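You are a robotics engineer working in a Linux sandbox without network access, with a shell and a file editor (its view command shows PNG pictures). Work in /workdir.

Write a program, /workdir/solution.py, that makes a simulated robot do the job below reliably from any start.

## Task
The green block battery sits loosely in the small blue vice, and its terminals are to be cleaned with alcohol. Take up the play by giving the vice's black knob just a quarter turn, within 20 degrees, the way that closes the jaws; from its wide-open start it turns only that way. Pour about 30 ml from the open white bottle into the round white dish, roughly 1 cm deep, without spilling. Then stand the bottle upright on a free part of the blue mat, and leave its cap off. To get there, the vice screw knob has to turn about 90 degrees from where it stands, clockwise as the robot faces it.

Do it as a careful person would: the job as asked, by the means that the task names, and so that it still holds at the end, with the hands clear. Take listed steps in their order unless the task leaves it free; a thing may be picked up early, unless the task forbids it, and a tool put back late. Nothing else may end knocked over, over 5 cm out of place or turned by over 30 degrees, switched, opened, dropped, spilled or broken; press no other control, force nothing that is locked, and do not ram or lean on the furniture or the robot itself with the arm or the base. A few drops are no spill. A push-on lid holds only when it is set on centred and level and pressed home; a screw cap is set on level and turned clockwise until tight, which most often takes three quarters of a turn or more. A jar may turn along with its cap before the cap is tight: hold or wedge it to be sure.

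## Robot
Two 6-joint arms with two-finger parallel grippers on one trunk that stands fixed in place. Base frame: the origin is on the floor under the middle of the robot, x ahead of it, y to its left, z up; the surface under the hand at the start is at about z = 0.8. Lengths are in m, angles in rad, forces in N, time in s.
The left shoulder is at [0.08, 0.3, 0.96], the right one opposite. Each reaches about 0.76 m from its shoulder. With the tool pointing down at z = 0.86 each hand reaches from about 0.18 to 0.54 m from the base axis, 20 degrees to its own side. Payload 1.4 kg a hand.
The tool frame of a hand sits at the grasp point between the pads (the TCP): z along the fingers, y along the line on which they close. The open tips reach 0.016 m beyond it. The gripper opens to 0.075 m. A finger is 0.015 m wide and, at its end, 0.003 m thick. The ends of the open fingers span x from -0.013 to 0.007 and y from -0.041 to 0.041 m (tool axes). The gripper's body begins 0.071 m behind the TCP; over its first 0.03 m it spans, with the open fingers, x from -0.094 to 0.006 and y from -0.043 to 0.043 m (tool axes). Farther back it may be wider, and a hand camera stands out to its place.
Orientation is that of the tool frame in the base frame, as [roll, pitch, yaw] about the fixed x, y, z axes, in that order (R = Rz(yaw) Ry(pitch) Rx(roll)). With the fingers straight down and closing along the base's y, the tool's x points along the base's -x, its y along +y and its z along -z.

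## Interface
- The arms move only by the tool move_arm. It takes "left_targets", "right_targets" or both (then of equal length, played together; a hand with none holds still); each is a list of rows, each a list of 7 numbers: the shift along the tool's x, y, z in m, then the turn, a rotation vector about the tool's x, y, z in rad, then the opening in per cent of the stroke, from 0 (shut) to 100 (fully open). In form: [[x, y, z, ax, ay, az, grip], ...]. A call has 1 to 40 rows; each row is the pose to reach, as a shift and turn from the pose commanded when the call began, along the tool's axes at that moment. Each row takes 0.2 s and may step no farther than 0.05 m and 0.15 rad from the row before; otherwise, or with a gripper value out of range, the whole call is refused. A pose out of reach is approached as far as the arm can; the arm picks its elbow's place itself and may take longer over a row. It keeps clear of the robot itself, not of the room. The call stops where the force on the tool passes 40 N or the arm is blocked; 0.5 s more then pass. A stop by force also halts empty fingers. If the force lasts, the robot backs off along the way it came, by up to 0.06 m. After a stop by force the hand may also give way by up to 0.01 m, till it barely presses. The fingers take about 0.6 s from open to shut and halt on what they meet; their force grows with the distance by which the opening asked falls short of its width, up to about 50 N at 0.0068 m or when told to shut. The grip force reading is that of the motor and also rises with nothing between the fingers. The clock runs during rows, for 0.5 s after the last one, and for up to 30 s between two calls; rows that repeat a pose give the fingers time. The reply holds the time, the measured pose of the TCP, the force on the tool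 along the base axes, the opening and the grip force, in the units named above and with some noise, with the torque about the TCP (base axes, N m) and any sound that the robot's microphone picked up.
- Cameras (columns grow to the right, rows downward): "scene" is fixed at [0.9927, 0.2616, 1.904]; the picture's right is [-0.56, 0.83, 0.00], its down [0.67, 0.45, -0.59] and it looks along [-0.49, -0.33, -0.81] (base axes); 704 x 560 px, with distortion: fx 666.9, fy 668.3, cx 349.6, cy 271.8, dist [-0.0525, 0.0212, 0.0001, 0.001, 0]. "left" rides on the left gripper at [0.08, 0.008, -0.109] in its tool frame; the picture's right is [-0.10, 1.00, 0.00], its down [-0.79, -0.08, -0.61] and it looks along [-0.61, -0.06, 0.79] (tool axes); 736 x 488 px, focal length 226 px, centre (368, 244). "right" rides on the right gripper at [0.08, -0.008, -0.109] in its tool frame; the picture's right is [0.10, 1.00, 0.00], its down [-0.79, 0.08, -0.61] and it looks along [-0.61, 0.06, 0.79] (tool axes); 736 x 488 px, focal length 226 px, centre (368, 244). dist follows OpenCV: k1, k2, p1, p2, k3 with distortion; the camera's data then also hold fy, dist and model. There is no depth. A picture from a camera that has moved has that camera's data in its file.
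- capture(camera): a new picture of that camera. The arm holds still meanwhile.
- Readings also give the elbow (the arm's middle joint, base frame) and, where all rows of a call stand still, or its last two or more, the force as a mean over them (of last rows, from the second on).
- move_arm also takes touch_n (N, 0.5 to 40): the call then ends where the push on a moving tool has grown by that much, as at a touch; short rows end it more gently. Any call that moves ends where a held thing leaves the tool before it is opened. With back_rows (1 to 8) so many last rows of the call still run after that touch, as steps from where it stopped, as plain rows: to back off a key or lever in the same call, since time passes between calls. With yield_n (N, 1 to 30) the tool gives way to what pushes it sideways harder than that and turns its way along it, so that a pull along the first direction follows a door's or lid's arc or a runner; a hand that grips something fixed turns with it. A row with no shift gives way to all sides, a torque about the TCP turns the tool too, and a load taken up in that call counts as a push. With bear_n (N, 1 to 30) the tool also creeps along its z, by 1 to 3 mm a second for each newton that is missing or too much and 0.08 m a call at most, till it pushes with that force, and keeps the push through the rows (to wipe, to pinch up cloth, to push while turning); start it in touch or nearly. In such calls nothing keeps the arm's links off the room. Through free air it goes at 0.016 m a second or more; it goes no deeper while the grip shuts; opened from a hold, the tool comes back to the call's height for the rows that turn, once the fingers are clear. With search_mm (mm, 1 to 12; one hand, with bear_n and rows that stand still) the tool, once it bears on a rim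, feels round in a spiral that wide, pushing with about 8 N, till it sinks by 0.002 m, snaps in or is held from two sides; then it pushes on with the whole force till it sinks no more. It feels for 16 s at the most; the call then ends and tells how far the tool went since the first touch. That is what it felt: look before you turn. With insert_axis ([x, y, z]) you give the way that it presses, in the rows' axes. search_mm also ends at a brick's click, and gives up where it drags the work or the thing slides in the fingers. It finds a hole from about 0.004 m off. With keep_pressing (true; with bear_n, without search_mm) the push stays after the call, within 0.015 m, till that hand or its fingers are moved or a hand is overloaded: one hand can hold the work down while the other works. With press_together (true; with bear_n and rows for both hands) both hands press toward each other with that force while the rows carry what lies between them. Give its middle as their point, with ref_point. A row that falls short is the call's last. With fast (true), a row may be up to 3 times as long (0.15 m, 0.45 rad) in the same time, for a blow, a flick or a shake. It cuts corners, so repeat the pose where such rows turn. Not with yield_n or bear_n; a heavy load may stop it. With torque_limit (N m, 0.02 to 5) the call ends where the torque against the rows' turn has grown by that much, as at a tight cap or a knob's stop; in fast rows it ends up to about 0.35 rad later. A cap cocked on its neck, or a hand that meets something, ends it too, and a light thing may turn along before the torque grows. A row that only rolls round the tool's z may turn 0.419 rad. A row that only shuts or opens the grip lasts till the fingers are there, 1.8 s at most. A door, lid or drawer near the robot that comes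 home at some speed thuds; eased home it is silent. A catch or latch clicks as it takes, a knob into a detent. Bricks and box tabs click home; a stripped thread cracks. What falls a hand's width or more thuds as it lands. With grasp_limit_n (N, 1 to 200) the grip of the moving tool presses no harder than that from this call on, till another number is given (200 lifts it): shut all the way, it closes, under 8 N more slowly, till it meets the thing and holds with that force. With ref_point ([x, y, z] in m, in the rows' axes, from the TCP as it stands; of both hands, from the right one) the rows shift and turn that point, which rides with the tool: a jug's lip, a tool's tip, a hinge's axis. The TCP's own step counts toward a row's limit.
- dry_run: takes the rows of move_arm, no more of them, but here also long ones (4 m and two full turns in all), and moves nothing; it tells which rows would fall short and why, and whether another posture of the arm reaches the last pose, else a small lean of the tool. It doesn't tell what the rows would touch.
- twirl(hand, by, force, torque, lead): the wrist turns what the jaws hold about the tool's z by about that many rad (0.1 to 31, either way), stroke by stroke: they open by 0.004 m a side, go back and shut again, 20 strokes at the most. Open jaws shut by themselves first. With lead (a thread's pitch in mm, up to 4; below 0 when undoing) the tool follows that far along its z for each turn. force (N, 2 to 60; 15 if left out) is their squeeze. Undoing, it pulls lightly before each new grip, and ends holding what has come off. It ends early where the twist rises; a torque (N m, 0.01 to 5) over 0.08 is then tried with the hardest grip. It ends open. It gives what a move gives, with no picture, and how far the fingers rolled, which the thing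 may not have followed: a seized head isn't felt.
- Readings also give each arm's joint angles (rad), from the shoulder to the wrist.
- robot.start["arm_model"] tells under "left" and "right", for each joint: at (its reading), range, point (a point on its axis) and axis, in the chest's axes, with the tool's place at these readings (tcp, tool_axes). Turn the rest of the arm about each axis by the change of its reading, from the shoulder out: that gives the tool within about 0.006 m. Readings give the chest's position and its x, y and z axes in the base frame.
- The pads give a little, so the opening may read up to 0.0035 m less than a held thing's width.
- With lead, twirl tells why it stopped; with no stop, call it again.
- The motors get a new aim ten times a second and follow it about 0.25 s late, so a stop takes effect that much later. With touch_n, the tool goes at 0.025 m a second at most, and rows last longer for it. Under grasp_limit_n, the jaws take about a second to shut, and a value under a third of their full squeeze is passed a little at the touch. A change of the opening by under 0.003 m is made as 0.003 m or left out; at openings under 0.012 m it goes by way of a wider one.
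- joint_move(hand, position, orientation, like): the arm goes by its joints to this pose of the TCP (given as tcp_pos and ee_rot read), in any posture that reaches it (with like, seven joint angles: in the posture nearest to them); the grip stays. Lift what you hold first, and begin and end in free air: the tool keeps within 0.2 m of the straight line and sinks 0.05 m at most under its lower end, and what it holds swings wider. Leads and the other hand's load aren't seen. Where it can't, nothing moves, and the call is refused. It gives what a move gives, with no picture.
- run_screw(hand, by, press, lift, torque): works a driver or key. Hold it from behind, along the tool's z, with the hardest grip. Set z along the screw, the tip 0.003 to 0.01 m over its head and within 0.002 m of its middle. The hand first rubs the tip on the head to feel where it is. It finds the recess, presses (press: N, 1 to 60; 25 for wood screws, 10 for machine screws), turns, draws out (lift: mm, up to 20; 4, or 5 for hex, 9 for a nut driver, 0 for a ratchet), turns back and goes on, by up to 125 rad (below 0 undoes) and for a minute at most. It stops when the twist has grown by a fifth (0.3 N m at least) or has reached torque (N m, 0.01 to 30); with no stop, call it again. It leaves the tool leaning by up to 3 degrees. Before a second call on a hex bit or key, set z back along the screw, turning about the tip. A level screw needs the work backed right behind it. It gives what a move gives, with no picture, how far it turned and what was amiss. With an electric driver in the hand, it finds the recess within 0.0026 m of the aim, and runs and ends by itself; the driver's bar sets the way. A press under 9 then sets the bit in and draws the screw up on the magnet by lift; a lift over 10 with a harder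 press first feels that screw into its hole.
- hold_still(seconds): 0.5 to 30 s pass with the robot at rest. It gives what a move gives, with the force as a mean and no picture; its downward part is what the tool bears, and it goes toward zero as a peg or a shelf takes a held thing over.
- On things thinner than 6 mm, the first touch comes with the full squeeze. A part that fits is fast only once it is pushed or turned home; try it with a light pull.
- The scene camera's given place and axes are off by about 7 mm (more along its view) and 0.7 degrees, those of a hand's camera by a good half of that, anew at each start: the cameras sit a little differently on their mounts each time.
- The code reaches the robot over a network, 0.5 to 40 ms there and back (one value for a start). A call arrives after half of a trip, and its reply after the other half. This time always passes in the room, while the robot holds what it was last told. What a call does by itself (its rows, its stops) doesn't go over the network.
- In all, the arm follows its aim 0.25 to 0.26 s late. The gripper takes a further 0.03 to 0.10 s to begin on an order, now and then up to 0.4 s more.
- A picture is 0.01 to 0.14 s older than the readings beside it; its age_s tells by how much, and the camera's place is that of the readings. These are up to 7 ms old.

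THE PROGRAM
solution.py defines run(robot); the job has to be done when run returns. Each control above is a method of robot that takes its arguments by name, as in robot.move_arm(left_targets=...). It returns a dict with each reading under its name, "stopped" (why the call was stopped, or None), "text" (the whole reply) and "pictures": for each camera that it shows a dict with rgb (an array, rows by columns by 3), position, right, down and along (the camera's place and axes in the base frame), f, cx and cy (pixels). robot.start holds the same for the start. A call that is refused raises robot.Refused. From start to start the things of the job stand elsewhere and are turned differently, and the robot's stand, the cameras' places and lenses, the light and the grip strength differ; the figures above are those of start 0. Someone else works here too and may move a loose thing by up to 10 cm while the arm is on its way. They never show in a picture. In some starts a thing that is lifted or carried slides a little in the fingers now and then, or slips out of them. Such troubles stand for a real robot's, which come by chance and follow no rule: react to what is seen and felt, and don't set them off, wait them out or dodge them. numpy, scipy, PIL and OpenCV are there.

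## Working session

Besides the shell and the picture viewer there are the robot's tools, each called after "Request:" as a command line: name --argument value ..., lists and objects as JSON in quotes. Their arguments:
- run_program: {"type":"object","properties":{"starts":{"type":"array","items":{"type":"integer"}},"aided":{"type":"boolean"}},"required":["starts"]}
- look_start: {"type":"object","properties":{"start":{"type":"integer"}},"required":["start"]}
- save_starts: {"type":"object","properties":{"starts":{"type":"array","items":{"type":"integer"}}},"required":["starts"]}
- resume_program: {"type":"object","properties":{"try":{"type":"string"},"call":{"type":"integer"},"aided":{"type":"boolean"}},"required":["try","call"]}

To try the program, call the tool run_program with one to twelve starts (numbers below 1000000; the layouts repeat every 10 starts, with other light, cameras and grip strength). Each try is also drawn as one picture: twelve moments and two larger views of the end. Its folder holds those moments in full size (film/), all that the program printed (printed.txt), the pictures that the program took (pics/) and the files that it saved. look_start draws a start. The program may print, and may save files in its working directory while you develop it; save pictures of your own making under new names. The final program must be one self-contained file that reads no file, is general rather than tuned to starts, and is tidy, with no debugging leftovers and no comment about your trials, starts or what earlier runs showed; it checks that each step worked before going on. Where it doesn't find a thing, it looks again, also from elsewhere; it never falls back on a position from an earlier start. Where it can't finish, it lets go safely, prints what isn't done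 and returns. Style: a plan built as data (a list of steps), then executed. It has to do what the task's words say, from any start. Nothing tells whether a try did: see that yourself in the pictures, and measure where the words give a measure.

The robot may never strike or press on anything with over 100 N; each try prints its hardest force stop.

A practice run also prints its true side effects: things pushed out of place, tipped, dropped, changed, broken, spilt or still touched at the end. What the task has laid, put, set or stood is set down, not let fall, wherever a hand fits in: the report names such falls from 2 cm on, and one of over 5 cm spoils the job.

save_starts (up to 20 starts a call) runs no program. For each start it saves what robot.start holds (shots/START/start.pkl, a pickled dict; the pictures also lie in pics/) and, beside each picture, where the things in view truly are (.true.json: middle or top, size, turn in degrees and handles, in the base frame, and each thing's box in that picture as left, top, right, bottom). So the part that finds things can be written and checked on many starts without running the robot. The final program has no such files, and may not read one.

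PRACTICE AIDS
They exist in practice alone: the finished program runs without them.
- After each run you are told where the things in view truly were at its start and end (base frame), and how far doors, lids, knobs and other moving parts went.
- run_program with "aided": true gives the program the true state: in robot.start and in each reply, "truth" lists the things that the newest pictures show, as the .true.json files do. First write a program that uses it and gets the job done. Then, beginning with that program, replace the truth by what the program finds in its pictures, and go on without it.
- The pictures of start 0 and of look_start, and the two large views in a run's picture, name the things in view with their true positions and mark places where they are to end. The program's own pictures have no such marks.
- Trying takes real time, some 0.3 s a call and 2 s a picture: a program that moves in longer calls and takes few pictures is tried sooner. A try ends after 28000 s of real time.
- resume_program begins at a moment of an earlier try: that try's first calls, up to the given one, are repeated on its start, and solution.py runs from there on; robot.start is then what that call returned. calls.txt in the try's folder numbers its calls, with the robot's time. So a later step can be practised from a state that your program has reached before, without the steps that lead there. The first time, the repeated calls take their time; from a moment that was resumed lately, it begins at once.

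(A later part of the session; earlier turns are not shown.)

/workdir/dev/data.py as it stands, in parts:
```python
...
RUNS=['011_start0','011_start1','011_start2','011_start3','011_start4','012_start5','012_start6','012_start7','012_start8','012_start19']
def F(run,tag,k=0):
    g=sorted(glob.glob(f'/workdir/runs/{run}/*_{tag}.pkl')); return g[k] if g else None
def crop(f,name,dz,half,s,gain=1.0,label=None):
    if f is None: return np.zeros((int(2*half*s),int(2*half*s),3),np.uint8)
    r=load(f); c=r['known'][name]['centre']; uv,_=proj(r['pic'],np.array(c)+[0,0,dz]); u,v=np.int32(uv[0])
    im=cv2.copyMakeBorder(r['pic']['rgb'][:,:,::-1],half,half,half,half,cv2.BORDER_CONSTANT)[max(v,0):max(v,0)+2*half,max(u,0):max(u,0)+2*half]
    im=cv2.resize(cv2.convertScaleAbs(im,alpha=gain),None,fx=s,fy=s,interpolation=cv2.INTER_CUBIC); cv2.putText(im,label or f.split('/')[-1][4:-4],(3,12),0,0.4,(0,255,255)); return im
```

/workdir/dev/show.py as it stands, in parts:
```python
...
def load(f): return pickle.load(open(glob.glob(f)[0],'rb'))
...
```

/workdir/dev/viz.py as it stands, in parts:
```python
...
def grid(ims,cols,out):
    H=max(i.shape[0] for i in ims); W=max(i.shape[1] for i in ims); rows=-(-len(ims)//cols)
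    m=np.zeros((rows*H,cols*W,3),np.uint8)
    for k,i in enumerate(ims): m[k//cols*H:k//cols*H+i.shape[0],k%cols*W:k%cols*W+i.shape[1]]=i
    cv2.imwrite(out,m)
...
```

```bash
cd /workdir; for f in dev/lib.py dev/data.py dev/viz.py dev/t_hold.py dev/t_mouth.py dev/t_level.py dev/t_hand.py dev/t_scene.py dev/mock.py; do echo "#### $f"; cat $f; done
```

```text
#### dev/lib.py
import sys; sys.path.insert(0,'/workdir/dev')
from data import *
import time,json
np.set_printoptions(precision=4,suppress=True,linewidth=200)
import os
for _f in ('a_head','b_arm','c_see','d_plan'): exec(open(f'/workdir/src/{_f}.py').read())
def show_fit(data,picture,shape,frame,s=3,half=100,gain=1.0,text=''):
    pts,pix,nor,st=traced(picture,shape,frame)
    im=cv2.resize(cv2.convertScaleAbs(data['rgb'][:,:,::-1],alpha=gain),None,fx=s,fy=s,interpolation=cv2.INTER_CUBIC)
    m=cv2.resize(np.uint8(np.isnan(picture.planes[:,:,0])),None,fx=s,fy=s,interpolation=cv2.INTER_NEAREST)>0
    im[m]=im[m]*0.7+np.array([0,0,40])
    for p,k in zip(pix,st):
        cv2.circle(im,tuple(np.int32(((p+.5)*s-.5)*8)),8,(0,0,255) if np.linalg.norm(k)>0.1 else (0,255,255),-1,cv2.LINE_AA,3)
    u,v=np.int32((pix.min(0)+pix.max(0))/2*s); h=int(half*s); u=int(np.clip(u,0,im.shape[1])); v=int(np.clip(v,0,im.shape[0]))
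    im=cv2.copyMakeBorder(im,h,h,h,h,cv2.BORDER_CONSTANT)[v:v+2*h,u:u+2*h].copy(); cv2.putText(im,text,(3,14),0,0.45,(0,255,255)); return im
_m={}
def mount(run,side):
    if (run,side) not in _m:
        st=pickle.load(open(f'/workdir/runs/{run}/start.pickle','rb'))
        T=pose(Rotation.from_euler('xyz',st[side+'_ee_rot']).as_matrix(),st[side+'_tcp_pos'])
        _m[run,side]=mount_error(st['pictures'][side],T,st[side+'_grip_width'])[0]
    return _m[run,side]
def hp(run,tag,k=0):
    r=load(F(run,tag,k)); side=tag.split('_')[-1]
    return r,hand_picture(r['pic'],r[side],r[side[0]+'w'],mount(run,side))
#### dev/data.py
import sys; sys.path.insert(0,'/workdir/dev')
from show import *
RUNS=['011_start0','011_start1','011_start2','011_start3','011_start4','012_start5','012_start6','012_start7','012_start8','012_start19']
def F(run,tag,k=0):
    g=sorted(glob.glob(f'/workdir/runs/{run}/*_{tag}.pkl')); return g[k] if g else None
def crop(f,name,dz,half,s,gain=1.0,label=None):
    if f is None: return np.zeros((int(2*half*s),int(2*half*s),3),np.uint8)
    r=load(f); c=r['known'][name]['centre']; uv,_=proj(r['pic'],np.array(c)+[0,0,dz]); u,v=np.int32(uv[0])
    im=cv2.copyMakeBorder(r['pic']['rgb'][:,:,::-1],half,half,half,half,cv2.BORDER_CONSTANT)[max(v,0):max(v,0)+2*half,max(u,0):max(u,0)+2*half]
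    im=cv2.resize(cv2.convertScaleAbs(im,alpha=gain),None,fx=s,fy=s,interpolation=cv2.INTER_CUBIC); cv2.putText(im,label or f.split('/')[-1][4:-4],(3,12),0,0.4,(0,255,255)); return im
#### dev/viz.py
import pickle,glob,cv2,numpy as np,sys
def proj(p,X):
    X=np.atleast_2d(X)-p['position']; z=X@p['along']; x=X@p['right']/z; y=X@p['down']/z
    if 'dist' in p:
        k1,k2,p1,p2,k3=p['dist']; r=x*x+y*y; g=1+k1*r+k2*r*r+k3*r**3
        x,y=x*g+2*p1*x*y+p2*(r+2*x*x),y*g+p1*(r+2*y*y)+2*p2*x*y
    return np.c_[p['cx']+p['f']*x,p['cy']+p.get('fy',p['f'])*y],z
def draw(im,p,X,col,s=1):
    uv,z=proj(p,X)
    if (z>0.01).all(): cv2.polylines(im,[np.int32((uv*s)*8)],True,col,1,cv2.LINE_AA,3)
t=np.linspace(0,2*np.pi,40)
def ring(c,r,ax='z'):
    return np.array(c)+r*(np.c_[np.cos(t),np.sin(t),0*t] if ax=='z' else np.c_[0*t,np.cos(t),np.sin(t)])
def overlay(f,s=1):
    r=pickle.load(open(f,'rb')); p=r['pic']; im=cv2.resize(p['rgb'][:,:,::-1].copy(),None,fx=s,fy=s,interpolation=cv2.INTER_CUBIC)
    for th in r.get('truth',[]):
        c=np.array(th['centre'])
        if th['name']=='vice screw knob':
            for dx in (-.008,.008): draw(im,p,ring(c+[dx,0,0],.013,'x'),(0,0,255),s)
        if th['name']=='solvent dish': draw(im,p,ring(c+[0,0,.015],.035),(0,0,255),s)
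        if th['name']=='alcohol bottle' and th['tilt']<2:
            draw(im,p,ring(c+[0,0,-.066],.025),(0,0,255),s); draw(im,p,ring(c+[0,0,.067],.012),(0,0,255),s)
        if th['name'] in('small vice','blue bench mat'):
            w,l,h=th['size']; draw(im,p,np.array([[c[0]+a*l/2,c[1]+b*w/2,.8] for a,b in((1,1),(1,-1),(-1,-1),(-1,1))]),(0,255,255),s)
    return im
def grid(ims,cols,out):
    H=max(i.shape[0] for i in ims); W=max(i.shape[1] for i in ims); rows=-(-len(ims)//cols)
    m=np.zeros((rows*H,cols*W,3),np.uint8)
    for k,i in enumerate(ims): m[k//cols*H:k//cols*H+i.shape[0],k%cols*W:k%cols*W+i.shape[1]]=i
    cv2.imwrite(out,m)
if __name__=='__main__':
    grid([overlay(f) for f in sys.argv[1:]],2,'/tmp/o.png')
#### dev/t_hold.py
import sys; sys.path.insert(0,'/workdir/dev')
from lib import *
ims=[]; ims2=[]
for run in RUNS:
    r,p=hp(run,'bottlenear_right'); c=r['known']['alcohol bottle']['centre']; B,q,_,v=find_from_hand(p,BOTTLE,standing(c),0.025)
    r=load(F(run,'around_right')); hold0=np.linalg.inv(r['right'])@B; hold0[1,3]=0
    print(run)
    mid=pose(np.eye(3),[0,0,0.064]); first=None
    for tag in ('held','lifted','wait','t50','t70','hold','after','premat','overmat'):
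        r,p=hp(run,tag+'_right'); base=hold0 if first is None else first
        place=lambda u:p.tool@pose(turn(u[3:]),u[:3])@base
        sp=np.array([.008,.002,.008,.03,.08,.03])
        u,q=search(p,BOTTLE,place,sp,[np.zeros(6)],24,2); H=np.linalg.inv(p.tool)@place(u)
        if first is None: first=H
        d=np.linalg.inv(first)@H
        if tag in('held','wait','t70','hold','overmat') or np.abs(d[:3,3]).max()>.003: print('   ',tag,f'{q:.2f}',(u[:3]*1000).round(1),np.degrees(u[3:]).round(1),'mouth moved',((apply(d,Z*.133)-Z*.133)*1000).round(1))
        if tag in('held','t70','overmat'): ims.append(show_fit(r['pic'],p,BOTTLE,place(u),s=1.0,half=130,text=f'{run[4:]} {tag} {q:.2f}'))
grid(ims,6,'/tmp/a.png')
#### dev/t_mouth.py
import sys; sys.path.insert(0,'/workdir/dev')
from lib import *
ims=[]
for run in RUNS:
    r,p=hp(run,'bottlenear_right'); c=r['known']['alcohol bottle']['centre']; B,q,_,v=find_from_hand(p,BOTTLE,standing(c),0.025)
    r=load(F(run,'around_right')); hold=np.linalg.inv(r['right'])@B; hold[1,3]=0
    r,p=hp(run,'wait_right'); Dt=standing(r['known']['solvent dish']['centre']); D,q,_,_=find_from_hand(p,DISH,Dt,0.025)
    r,p=hp(run,'empty_left'); _,q,seen,_=find_from_hand(p,DISH,Dt,0.025); print(run)
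    for tag in ('t50','t70','t77.5'):
        r,p=hp(run,tag+'_left'); Bt=r['right']@hold
        for b in hand_bodies(0.05)[:0]: p.blank(apply(seen@np.linalg.inv(D)@r['right'],b))
        place=lambda u:seen@np.linalg.inv(D)@nudged(Bt@pose(np.eye(3),Z*0.07),u[:3],u[3:])@pose(np.eye(3),-Z*0.07)
        sp=np.array([.008,.008,.004,.04,.04,.04]); u,q=search(p,BOTTLE,place,sp,[np.zeros(6)],24,2)
        Bv=np.linalg.inv(seen)@place(u); Bk=np.linalg.inv(D)@Bt; tb=r['known']['alcohol bottle']
        ax=level(azimuth_of(Bv[:3,2]))*np.sin(deg(tb['tilt']))+Z*np.cos(deg(tb['tilt'])); mt=np.array(tb['centre'])+ax*0.0665-Dt[:3,3]
        print('   ',tag,f'{q:.2f}','kin err',((apply(Bk,Z*.133)-mt)*1000).round(0),'vis err',((apply(Bv,Z*.133)-mt)*1000).round(0),'tilt',np.degrees(np.arccos([Bk[2,2],Bv[2,2]])).round(0),tb['tilt'])
        ims.append(show_fit(r['pic'],p,BOTTLE,place(u),s=1.4,half=93,text=f'{run[4:]} {tag} {q:.2f}'))
grid(ims,6,'/tmp/a.png')
#### dev/t_level.py
import sys; sys.path.insert(0,'/workdir/dev')
from lib import *
import re
zs=np.arange(-0.006,0.0301,0.00025); az=deg(np.arange(-55,56,1.5))
out={}
for run in RUNS:
    files=sorted(glob.glob(f'runs/{run}/*_left.pkl')); files=[f for f in files if re.search('_(empty|t\d|hold|back|after)',f)]
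    r,p=hp(run,'empty_left'); g=standing(r['known']['solvent dish']['centre']); f,q,seen,v=find_from_hand(p,DISH,g,0.025); rows=[]
    for fn in files:
        r=load(fn); p=hand_picture(r['pic'],r['left'],0.0,mount(run,'left'))
        place=lambda u:nudged(seen,u[:3],u[3:]); u,q=fit(p,DISH,place,np.array([.002,.002,.002,.005,.005,.005]),reaches=(4,2,2)); seen2=place(u)
        eye=apply(np.linalg.inv(seen2),p.eye); a0=azimuth_of(-eye)
        W=np.array([[DISH_BORE*level(a0+a)+Z*z for a in az] for z in zs])
        w=p.sample(p.project(apply(seen2,W))); rows.append((fn.split('_')[-2],q,u,w,r['t']))
        if 't70' in fn: seen=seen2
    out[run]=rows; print(run,eye,' '.join(f'{x[1]:.2f}' for x in rows)); print('    ',np.array([x[2][:3] for x in rows[2::4]]).ravel()*1000)
pickle.dump((zs,az,out),open('/tmp/walls.pkl','wb'))
ims=[]
for run in RUNS:
    rows=out[run]; ref=np.nanmedian(rows[2][3],1); strips=[]
    for k,sc in((0,400),(1,900),(2,2000)):
        s=np.column_stack([np.nanmedian(x[3],1)[:,k]-ref[:,k] for x in rows])[::-1]
        strips.append(cv2.resize(np.uint8(np.clip(np.nan_to_num(s)*sc+100,0,255)),None,fx=10,fy=2,interpolation=cv2.INTER_NEAREST))
    ims.append(cv2.cvtColor(np.hstack(strips),cv2.COLOR_GRAY2BGR)); cv2.putText(ims[-1],run,(3,12),0,.45,(0,255,255))
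    for z in (0.003,0.013): y=int((0.03-z)/0.00025*2); ims[-1][y,::6]=(0,0,255)
grid(ims,2,'/tmp/a.png')
#### dev/t_hand.py
import sys; sys.path.insert(0,'/workdir/dev')
from lib import *
name,shape,tags={'v':('vice screw knob',VICE,['vice90_left','vice35_left','vice0_left']),'b':('alcohol bottle',BOTTLE,['bottlefar_right','bottlehigh_right','bottlenear_right']),'d':('solvent dish',DISH,['wait_right','empty_left','after_left'])}[sys.argv[1]]
ims=[]; rng=np.random.default_rng(0); rad=float(sys.argv[2]) if len(sys.argv)>2 else 0.025
for run in RUNS:
    line=run[4:]
    for tag in tags:
        r,p=hp(run,tag); c=np.array(r['known'][name]['centre']); t0=time.time()
        f,q,seen,v=find_from_hand(p,shape,standing(c+rng.uniform(-1,1,3)*rad*0.7),rad); e=(f[:3,3]-[*c[:2],0.8])*1000
        line+=f' | {e.round(0)} r{np.degrees(v[4:]).round(0)} {q:.2f}'+(f' y{np.degrees(azimuth_of(f[:3,0])):.0f}' if shape is VICE else '')
        ims.append(show_fit(r['pic'],p,shape,seen,s=1.7,half=77 if shape is not BOTTLE else 77,text=f'{run[4:]} {q:.2f}'))
    print(line,round(time.time()-t0,1),flush=True)
grid(ims,6,'/tmp/a.png')
#### dev/t_scene.py
import sys; sys.path.insert(0,'/workdir/dev')
from lib import *
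ims=[]
for run in RUNS:
    r=load(F(run,'park_scene')); p=Picture(r['pic']); line=run
    for name,shape in (('vice screw knob',VICE),('alcohol bottle',BOTTLE),('solvent dish',DISH),('lid',CAP)):
        t0=time.time(); f,q=find_in_scene(p,shape); e=(f[:2,3]-r['known'][name]['centre'][:2])*1000
        line+=f' | {e.round(0)} {q:.2f} {time.time()-t0:.1f}s'+(f' yaw {np.degrees(azimuth_of(f[:3,0])):.0f}' if shape is VICE else '')
        if shape is not CAP: ims.append(show_fit(r['pic'],p,shape,f,s=3,half=42,text=f'{run[4:]} {q:.2f}'))
    print(line,flush=True)
grid(ims,6,'/tmp/a.png')
#### dev/mock.py
"""kinematic stand-in for the robot: checks row limits and reach of a program"""
import sys,pickle,json,runpy,os,numpy as np
from scipy.spatial.transform import Rotation
G=runpy.run_path('/workdir/solution.py')
class Mock:
    def __init__(s,k):
        s.start=pickle.load(open(f'/workdir/shots/{k}/start.pkl','rb')); s.truth=json.load(open(f'/workdir/shots/{k}/pics/000_scene.true.json'))['things']; s.start['truth']=s.truth
        s.last=dict(s.start); s.ch={a:G['Chain'](s.start,a) for a in('left','right')}; s.q={a:s.ch[a].home for a in s.ch}
        s.cmd={a:s.ch[a].forward(s.q[a])[0] for a in s.ch}; s.calls=0; s.t=0; s.pics=0; s.slack=9
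    def move_arm(s,left_targets=None,right_targets=None,**kw):
        a='left' if left_targets else 'right'; rows=np.array(left_targets or right_targets); assert 1<=len(rows)<=40
        prev=s.cmd[a]; c0=prev
        for r in rows:
            T=c0@G['pose'](G['turn'](r[3:6]),r[:3]); sh,sp=G['gap'](T,prev); assert np.linalg.norm(sh)<=0.05 and np.linalg.norm(sp)<=0.15,(sh,sp)
            q=s.ch[a].solve(T,s.q[a]); assert q is not None,('reach',a,T); s.q[a]=q; prev=T
            s.slack=min(s.slack,(q-s.ch[a].low).min(),(s.ch[a].high-q).min())
        s.cmd[a]=prev; s.calls+=1; s.t+=0.5+0.2*len(rows)
        s.last={**s.last,a+'_tcp_pos':list(prev[:3,3]-[0,0,0.012]),a+'_ee_rot':list(Rotation.from_matrix(prev[:3,:3]).as_euler('xyz')),'text':'','stopped':None}
        return s.last
    def capture(s,camera): s.pics+=1; return {'truth':s.truth,'pictures':{camera:None}}
os.makedirs('/tmp/mock',exist_ok=True); os.chdir('/tmp/mock')
import io,contextlib
for k in map(int,sys.argv[1:]):
    m=Mock(k)
    try:
        with contextlib.redirect_stdout(io.StringIO()): G['run'](m)
        print(k,'ok',m.calls,round(m.t),m.pics,round(m.slack,2))
    except Exception as e:
        import traceback; print(k,'FAIL',traceback.format_exc()[-900:])
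```

View /workdir/start0/pics/000_scene.png

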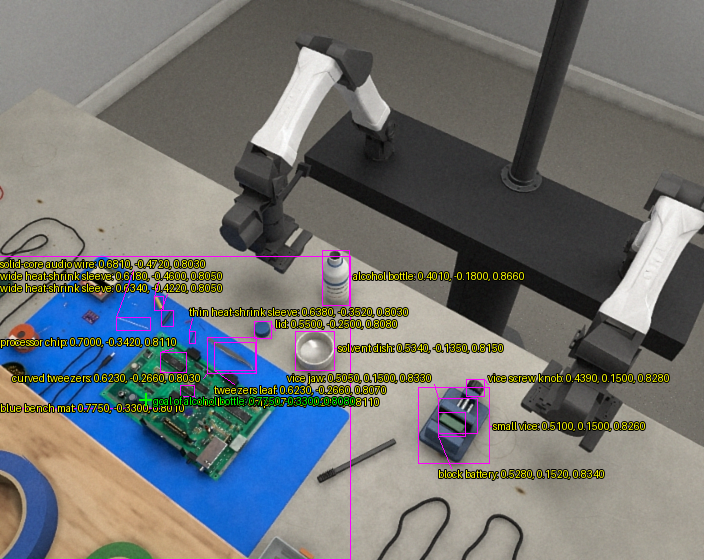

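```bash
cd /workdir; ls runs/011_start0 | head -100; cat runs/011_start0/log.txt; cat runs/011_start0/printed.txt | tail -20
```

```text
000_park_scene.pkl
001_vice90_left.pkl
002_vice35_left.pkl
003_vice0_left.pkl
004_gripped_left.pkl
005_turned_left.pkl
006_vice35_left.pkl
007_vice0_left.pkl
008_gripped_left.pkl
009_turned_left.pkl
010_mid_scene.pkl
011_bottlefar_right.pkl
012_bottlehigh_right.pkl
013_bottlenear_right.pkl
014_around_right.pkl
015_held_right.pkl
016_lifted_right.pkl
017_lifted_scene.pkl
018_wait_right.pkl
019_empty_left.pkl
020_t50_left.pkl
021_t50_right.pkl
022_t70_left.pkl
023_t70_right.pkl
024_t71.5_left.pkl
025_t73.0_left.pkl
026_t74.5_left.pkl
027_t76.0_left.pkl
028_t77.5_left.pkl
029_t79.0_left.pkl
030_t80.5_left.pkl
031_t82.0_left.pkl
032_t83.5_left.pkl
033_t85.0_left.pkl
034_t86.5_left.pkl
035_t88.0_left.pkl
036_t89.5_left.pkl
037_t91.0_left.pkl
038_t92.5_left.pkl
039_hold_left.pkl
040_hold_left.pkl
041_hold_left.pkl
042_hold_right.pkl
043_back_left.pkl
044_back2_left.pkl
045_after_left.pkl
046_after_right.pkl
047_free_scene.pkl
048_premat_right.pkl
049_overmat_right.pkl
050_lower_right.pkl
051_lower_right.pkl
052_lower_right.pkl
053_lower_right.pkl
054_lower_right.pkl
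055_lower_right.pkl
056_lower_right.pkl
057_lower_right.pkl
058_lower_right.pkl
059_lower_right.pkl
060_lower_right.pkl
061_open_right.pkl
062_left_right.pkl
063_end_scene.pkl
calls.txt
film
film.png
log.txt
pics
printed.txt
solution.py
start.pickle
grip 0.0303 2.6 [0.44  0.151 0.828] (array([-0.0004, -0.0026,  0.0007]), array([-0.0059, -0.0023, -0.0031]))
  turn [44.6454  0.2077  1.3042] [0.0006 0.0013 0.0009] 47.1 [0.44  0.151 0.828] [-1.6, 0.1, 0.6] [0.0, -0.13, 0.17] 0.0299
grip 0.0303 47.8 [0.44  0.152 0.828] (array([-0.0007, -0.0026, -0.0002]), array([-0.0066,  0.0008,  0.0009]))
  turn [44.303  -0.6793  0.7808] [0.0012 0.0022 0.0003] 91.9 [0.44  0.152 0.828] [-3.2, 2.1, 1.5] [-0.05, -0.07, 0.12] 0.0303
held 0.0479 {'name': 'alcohol bottle', 'centre': [0.406, -0.184, 0.867], 'size': [0.05, 0.05, 0.133], 'yaw': 138.0, 'tilt': 1, 'foot_top_z': [0.8, 0.934]}
lifted (array([0.007 , 0.0008, 0.0104]), array([ 0.0043, -0.0406,  0.0035])) {'name': 'alcohol bottle', 'centre': [0.404, -0.185, 0.923], 'size': [0.05, 0.05, 0.133], 'yaw': 138.0, 'tilt': 1, 'foot_top_z': [0.856, 0.99]}
50 pred [ 0.5544 -0.1976  0.8946] 49.9 true [0.547, -0.193, 0.897] 51 lag [ 0.0013  0.0003 -0.0007] dish [ 0.534 -0.135  0.815] 0.0479
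70 pred [ 0.5582 -0.2049  0.8778] 70.1 true [0.55, -0.197, 0.881] 72 lag [ 0.0002 -0.0002  0.0005] dish [ 0.534 -0.135  0.815] 0.0479
71.5 pred [ 0.5577 -0.2062  0.8745] 71.7 true [0.549, -0.199, 0.878] 73 lag [0.0008 0.0009 0.0023] dish [ 0.534 -0.135  0.815] 0.0479
73.0 pred [ 0.5589 -0.2062  0.8752] 72.9 true [0.55, -0.199, 0.879] 74 lag [-0.0003  0.0005  0.0001] dish [ 0.534 -0.135  0.815] 0.0479
74.5 pred [ 0.5577 -0.2074  0.8722] 74.4 true [0.549, -0.2, 0.876] 76 lag [0.001  0.0015 0.0017] dish [ 0.534 -0.135  0.815] 0.0479
76.0 pred [ 0.5604 -0.2056  0.8738] 76.0 true [0.552, -0.198, 0.877] 78 lag [-0.0017 -0.0004 -0.0014] dish [ 0.534 -0.135  0.815] 0.0479
77.5 pred [ 0.5588 -0.2054  0.8709] 77.8 true [0.55, -0.197, 0.874] 79 lag [-0.     -0.0007 -0.0001] dish [ 0.534 -0.135  0.815] 0.0479
79.0 pred [ 0.559  -0.2055  0.8698] 78.9 true [0.55, -0.197, 0.873] 80 lag [-0.0003 -0.0007 -0.0006] dish [ 0.534 -0.135  0.815] 0.0479
80.5 pred [ 0.5593 -0.2065  0.8682] 80.3 true [0.551, -0.198, 0.872] 82 lag [-0.0005  0.0002 -0.0004] dish [ 0.534 -0.135  0.815] 0.0479
82.0 pred [ 0.559  -0.2068  0.8687] 81.9 true [0.55, -0.198, 0.872] 83 lag [-0.0002  0.0005  0.0009] dish [ 0.534 -0.135  0.815] 0.0479
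83.5 pred [ 0.5593 -0.2066  0.8707] 83.6 true [0.55, -0.198, 0.874] 85 lag [-0.0006  0.0005  0.0007] dish [ 0.534 -0.135  0.815] 0.0479
85.0 pred [ 0.5586 -0.205   0.8734] 85.1 true [0.55, -0.196, 0.877] 87 lag [ 0.0001 -0.001  -0.0003] dish [ 0.534 -0.135  0.815] 0.0479
86.5 pred [ 0.5592 -0.2059  0.875 ] 86.4 true [0.55, -0.197, 0.878] 88 lag [-0.0005 -0.     -0.0001] dish [ 0.534 -0.135  0.815] 0.0479
88.0 pred [ 0.5589 -0.2066  0.8779] 88.1 true [0.55, -0.197, 0.881] 90 lag [-0.0003  0.0009 -0.0012] dish [ 0.534 -0.135  0.815] 0.0479
89.5 pred [ 0.5581 -0.2065  0.8775] 89.8 true [0.549, -0.197, 0.881] 92 lag [0.0005 0.0011 0.0009] dish [ 0.534 -0.135  0.815] 0.0479
91.0 pred [ 0.5587 -0.2048  0.8802] 90.9 true [0.549, -0.195, 0.883] 93 lag [-0.0003 -0.0004  0.    ] dish [ 0.534 -0.135  0.815] 0.0476
92.5 pred [ 0.5592 -0.2045  0.8835] 92.6 true [0.55, -0.195, 0.886] 94 lag [-0.0009 -0.0003 -0.0016] dish [ 0.534 -0.135  0.815] 0.0476
back pred [ 0.5556 -0.2046  0.8716] 69.3 true [0.547, -0.195, 0.875] 71 lag [0.0027 0.0001 0.0085] dish [ 0.534 -0.135  0.815] 0.0476
after pred [ 0.5741 -0.246   0.928 ] 0.6 true [0.572, -0.24, 0.927] 1 lag [-0.001  -0.0014 -0.0014] dish [ 0.534 -0.135  0.815] 0.0476
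over pred [ 0.6382 -0.0789  0.8996] 0.1 true [0.632, -0.071, 0.902] 4 lag [-0.0012 -0.0011 -0.0011] dish [ 0.534 -0.135  0.815] 0.0476
  down 0.025 [0.0021 0.0013 0.0267] [-1.0, -0.1, 1.0] [0.633, -0.071, 0.897] 4
  down 0.021 [0.0016 0.0014 0.0237] [3.6, 1.4, 1.0] [0.632, -0.071, 0.894] 4
  down 0.017 [0.0014 0.0016 0.0199] [-0.5, 0.2, 2.6] [0.632, -0.071, 0.891] 4
  down 0.013 [0.0009 0.0013 0.0164] [0.9, 1.1, 1.5] [0.632, -0.071, 0.887] 4
  down 0.009 [0.001  0.0018 0.0109] [-1.1, -0.4, 0.6] [0.632, -0.071, 0.882] 4
  down 0.005 [0.0018 0.0015 0.0094] [0.6, 0.7, 3.4] [0.633, -0.071, 0.88] 4
  down 0.001 [0.0015 0.0015 0.0027] [-0.3, 0.2, 0.3] [0.632, -0.071, 0.873] 4
  down -0.003 [ 0.0017  0.0018 -0.0006] [0.1, 0.5, 1.7] [0.633, -0.071, 0.87] 4
  down -0.007 [0.0028 0.0023 0.0006] [-0.8, 0.0, 3.6] [0.634, -0.071, 0.871] 4
  down -0.011 [0.0029 0.0024 0.0003] [-2.0, -1.2, 4.8] [0.634, -0.071, 0.871] 4
  down -0.015 [0.0048 0.0023 0.0022] [-0.9, 0.2, 3.8] [0.636, -0.07, 0.873] 4
down pred [ 0.6418 -0.0777  0.8706] 1.4 true [0.636, -0.07, 0.873] 4 lag [-0.0048 -0.0023 -0.0172] dish [ 0.537 -0.135  0.815] 0.0476
open pred [ 0.6419 -0.0777  0.8706] 1.4 true [0.639, -0.074, 0.868] 0 lag [-0.0049 -0.0023 -0.0172] dish [ 0.537 -0.135  0.815] 0.0745
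```

```bash
cd /workdir; cat > /tmp/v.py <<'E'
import sys; sys.path.insert(0,'/workdir/dev')
from lib import *
ims=[]
for run in RUNS[:9]:
    r=load(F(run,'free_scene')); ims.append(r['pic']['rgb'][120:,:560,::-1])
grid(ims,3,'/tmp/a.png')
r=load(F(RUNS[0],'free_scene'))
for k,t in r['known'].items(): print(k,t['centre'],t['size'],t.get('yaw'))
E
python /tmp/v.py
```

```text
Traceback (most recent call last):
  File "/tmp/v.py", line 8, in <module>
    for k,t in r['known'].items(): print(k,t['centre'],t['size'],t.get('yaw'))
                                                       ~^^^^^^^^
KeyError: 'size'
```

View /tmp/a.png

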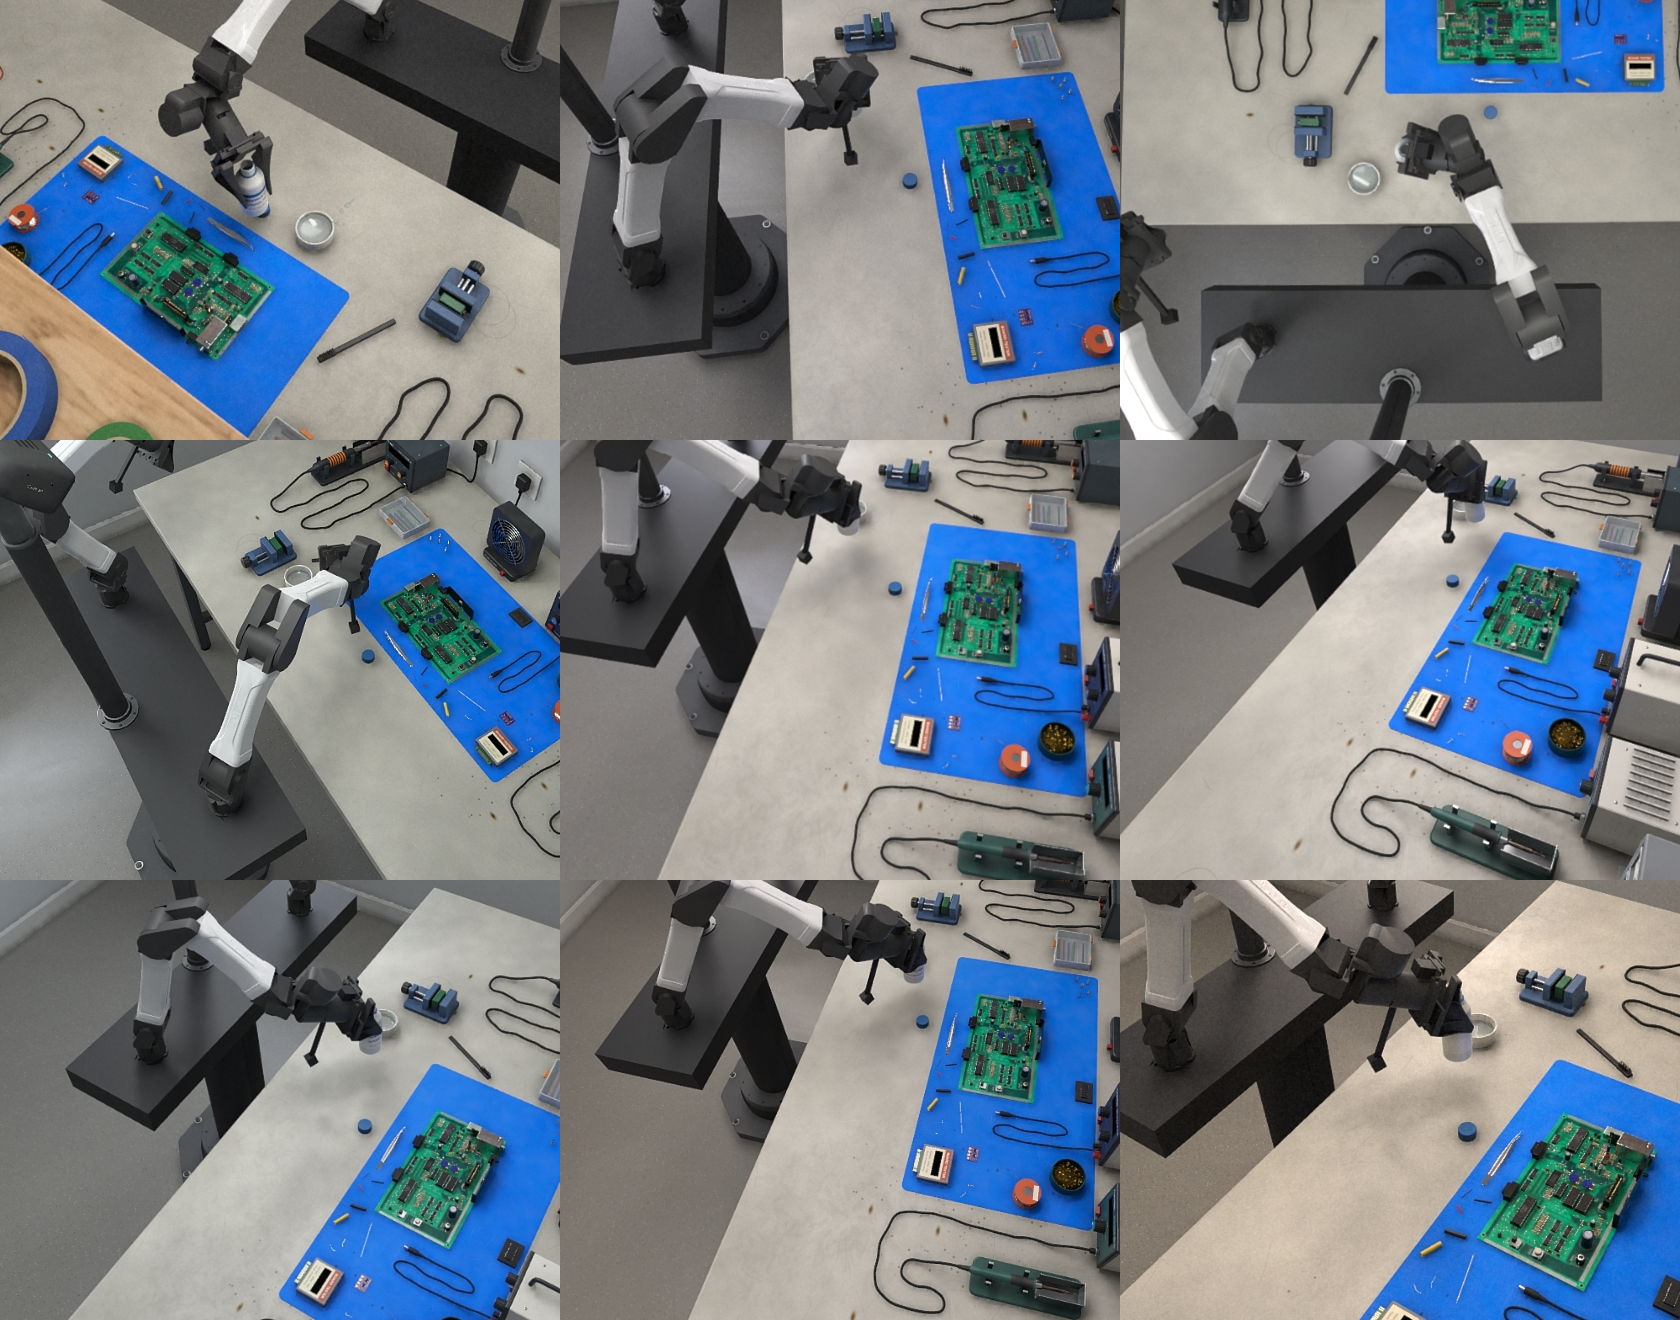

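```bash
cd /workdir; time python dev/t_level.py 2>&1 | grep -v Warn | head -30; cat > /tmp/v.py <<'E'
import sys; sys.path.insert(0,'/workdir/dev')
from lib import *
ims=[]
for run in RUNS[:10:2]:
    for tag in ('t70_left','t82.0_left','t85.0_left','t88.0_left','t91.0_left','back2_left'):
        ims.append(crop(F(run,tag),'solvent dish',0.01,68,2,label=run[4:]+tag))
grid(ims,6,'/tmp/b.png')
E
python /tmp/v.py
```

```text
  files=sorted(glob.glob(f'runs/{run}/*_left.pkl')); files=[f for f in files if re.search('_(empty|t\d|hold|back|after)',f)]
011_start0 [-0.1325  0.1648  0.1878] 0.89 0.83 0.74 0.69 0.68 0.66 0.67 0.63 0.59 0.55 0.56 0.56 0.57 0.57 0.57 0.54 0.56 0.57 0.57 0.56 0.58 0.66 0.67 0.88
     [-0.1937  0.1683  0.0915 -0.1819  0.3688  0.1366  0.3622  0.0105 -0.2375  0.099   0.4833  0.5916  0.8221  0.0652  0.142   0.1691  0.5536  0.6149]
011_start1 [-0.0287  0.1617  0.1587] 0.87 0.83 0.75 0.75 0.73 0.70 0.67 0.64 0.61 0.59 0.59 0.58 0.55 0.57 0.55 0.56 0.55 0.52 0.53 0.54 0.55 0.75 0.74 0.89
     [ 0.2018 -0.0186  0.0817 -0.1405  0.2189  0.0825 -0.2868  0.1967  0.2275 -0.2683  0.2831  0.1567 -0.1855  0.1215  0.1111  0.1122  0.4564 -0.1496]
011_start2 [-0.0498  0.166   0.1546] 0.83 0.75 0.66 0.65 0.65 0.63 0.64 0.63 0.64 0.64 0.62 0.60 0.61 0.62 0.61 0.58 0.60 0.59 0.59 0.61 0.60 0.70 0.71 0.83
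     [-0.0824  0.0326  0.1579  0.0119  0.289   0.3571 -0.199   0.5422  0.6033 -0.4892  0.8691  0.8042 -0.3935  0.6813  0.6814 -0.159   0.1111  0.0085]
011_start3 [-0.0449  0.1753  0.1511] 0.85 0.81 0.67 0.66 0.65 0.62 0.61 0.60 0.60 0.59 0.58 0.59 0.57 0.57 0.56 0.56 0.56 0.53 0.53 0.57 0.54 0.63 0.64 0.86
     [ 0.0213  0.2535  0.3508 -0.2117  0.4582  0.5224 -0.2146  0.4187  0.5938 -0.2855  0.6208  0.7081 -0.2782  0.9233  0.7794 -0.1829  0.685   0.3328]
011_start4 [0.0113 0.162  0.1501] 0.83 0.80 0.68 0.68 0.65 0.63 0.61 0.58 0.56 0.55 0.55 0.54 0.54 0.54 0.53 0.53 0.52 0.52 0.52 0.54 0.53 0.68 0.68 0.83
     [ 0.0835  0.2032  0.2433 -0.113  -0.1568  0.1013 -0.3138  0.1573  0.5558 -0.2928  0.1815  0.5248 -0.2523  0.6126  0.7648  0.0109 -0.0425 -0.0335]
012_start5 [-0.0482  0.1676  0.1495] 0.85 0.78 0.65 0.66 0.65 0.64 0.63 0.60 0.58 0.57 0.54 0.55 0.54 0.54 0.52 0.54 0.52 0.54 0.53 0.54 0.53 0.65 0.66 0.86
     [ 0.0057  0.0033  0.2542 -0.3196  0.1522 -0.0246 -0.4546  0.0753  0.0588 -0.5324  0.0271  0.0165 -0.8714  1.0128  0.9818 -0.3774 -0.094  -0.5171]
012_start6 [-0.0261  0.1733  0.1506] 0.79 0.72 0.62 0.61 0.61 0.61 0.60 0.59 0.59 0.59 0.58 0.59 0.58 0.59 0.58 0.58 0.58 0.57 0.58 0.57 0.58 0.63 0.63 0.79
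     [ 0.0307  0.6264  0.7479 -0.0911  0.6932  0.6611 -0.1275  0.8466  0.8724 -0.3189  1.8887  1.4539 -0.3705  2.1581  1.5454  0.0908  0.3308  0.1451]
012_start7 [-0.0063  0.1728  0.1582] 0.85 0.76 0.64 0.64 0.62 0.62 0.63 0.61 0.60 0.59 0.58 0.57 0.58 0.57 0.56 0.55 0.56 0.57 0.58 0.58 0.60 0.66 0.67 0.87
     [-0.1393  0.1138 -0.1622 -0.1593 -0.0767  0.1425 -0.359   0.2907  0.5788 -0.4314  0.5183  0.7067 -0.4859  0.5146  0.7521  0.0256 -0.1695  0.1974]
012_start8 [-0.0045  0.1659  0.1509] 0.83 0.76 0.66 0.64 0.60 0.61 0.59 0.58 0.57 0.56 0.55 0.55 0.56 0.57 0.56 0.57 0.56 0.56 0.55 0.57 0.59 0.65 0.66 0.84
     [ 0.0974  0.6053  0.7139 -0.1174  0.3936  0.5322 -0.2213  0.5179  0.772  -0.3339  1.2101  1.2409 -0.4409  1.2714  1.2687 -0.0399  0.0941  0.1255]
012_start19 [-0.0728  0.1555  0.1506] 0.87 0.84 0.77 0.75 0.72 0.65 0.65 0.65 0.63 0.63 0.62 0.63 0.62 0.61 0.61 0.62 0.59 0.57 0.58 0.59 0.60 0.69 0.69 0.87
     [ 0.0579 -0.0191  0.2285 -0.085   0.4178  0.3951  0.0151  0.3735  0.4237 -0.2352  0.288   0.5386 -0.0475  0.0856  0.3656 -0.1217  0.1101  0.4499]
real	0m12.902s
user	0m12.690s
sys	0m0.349s
```

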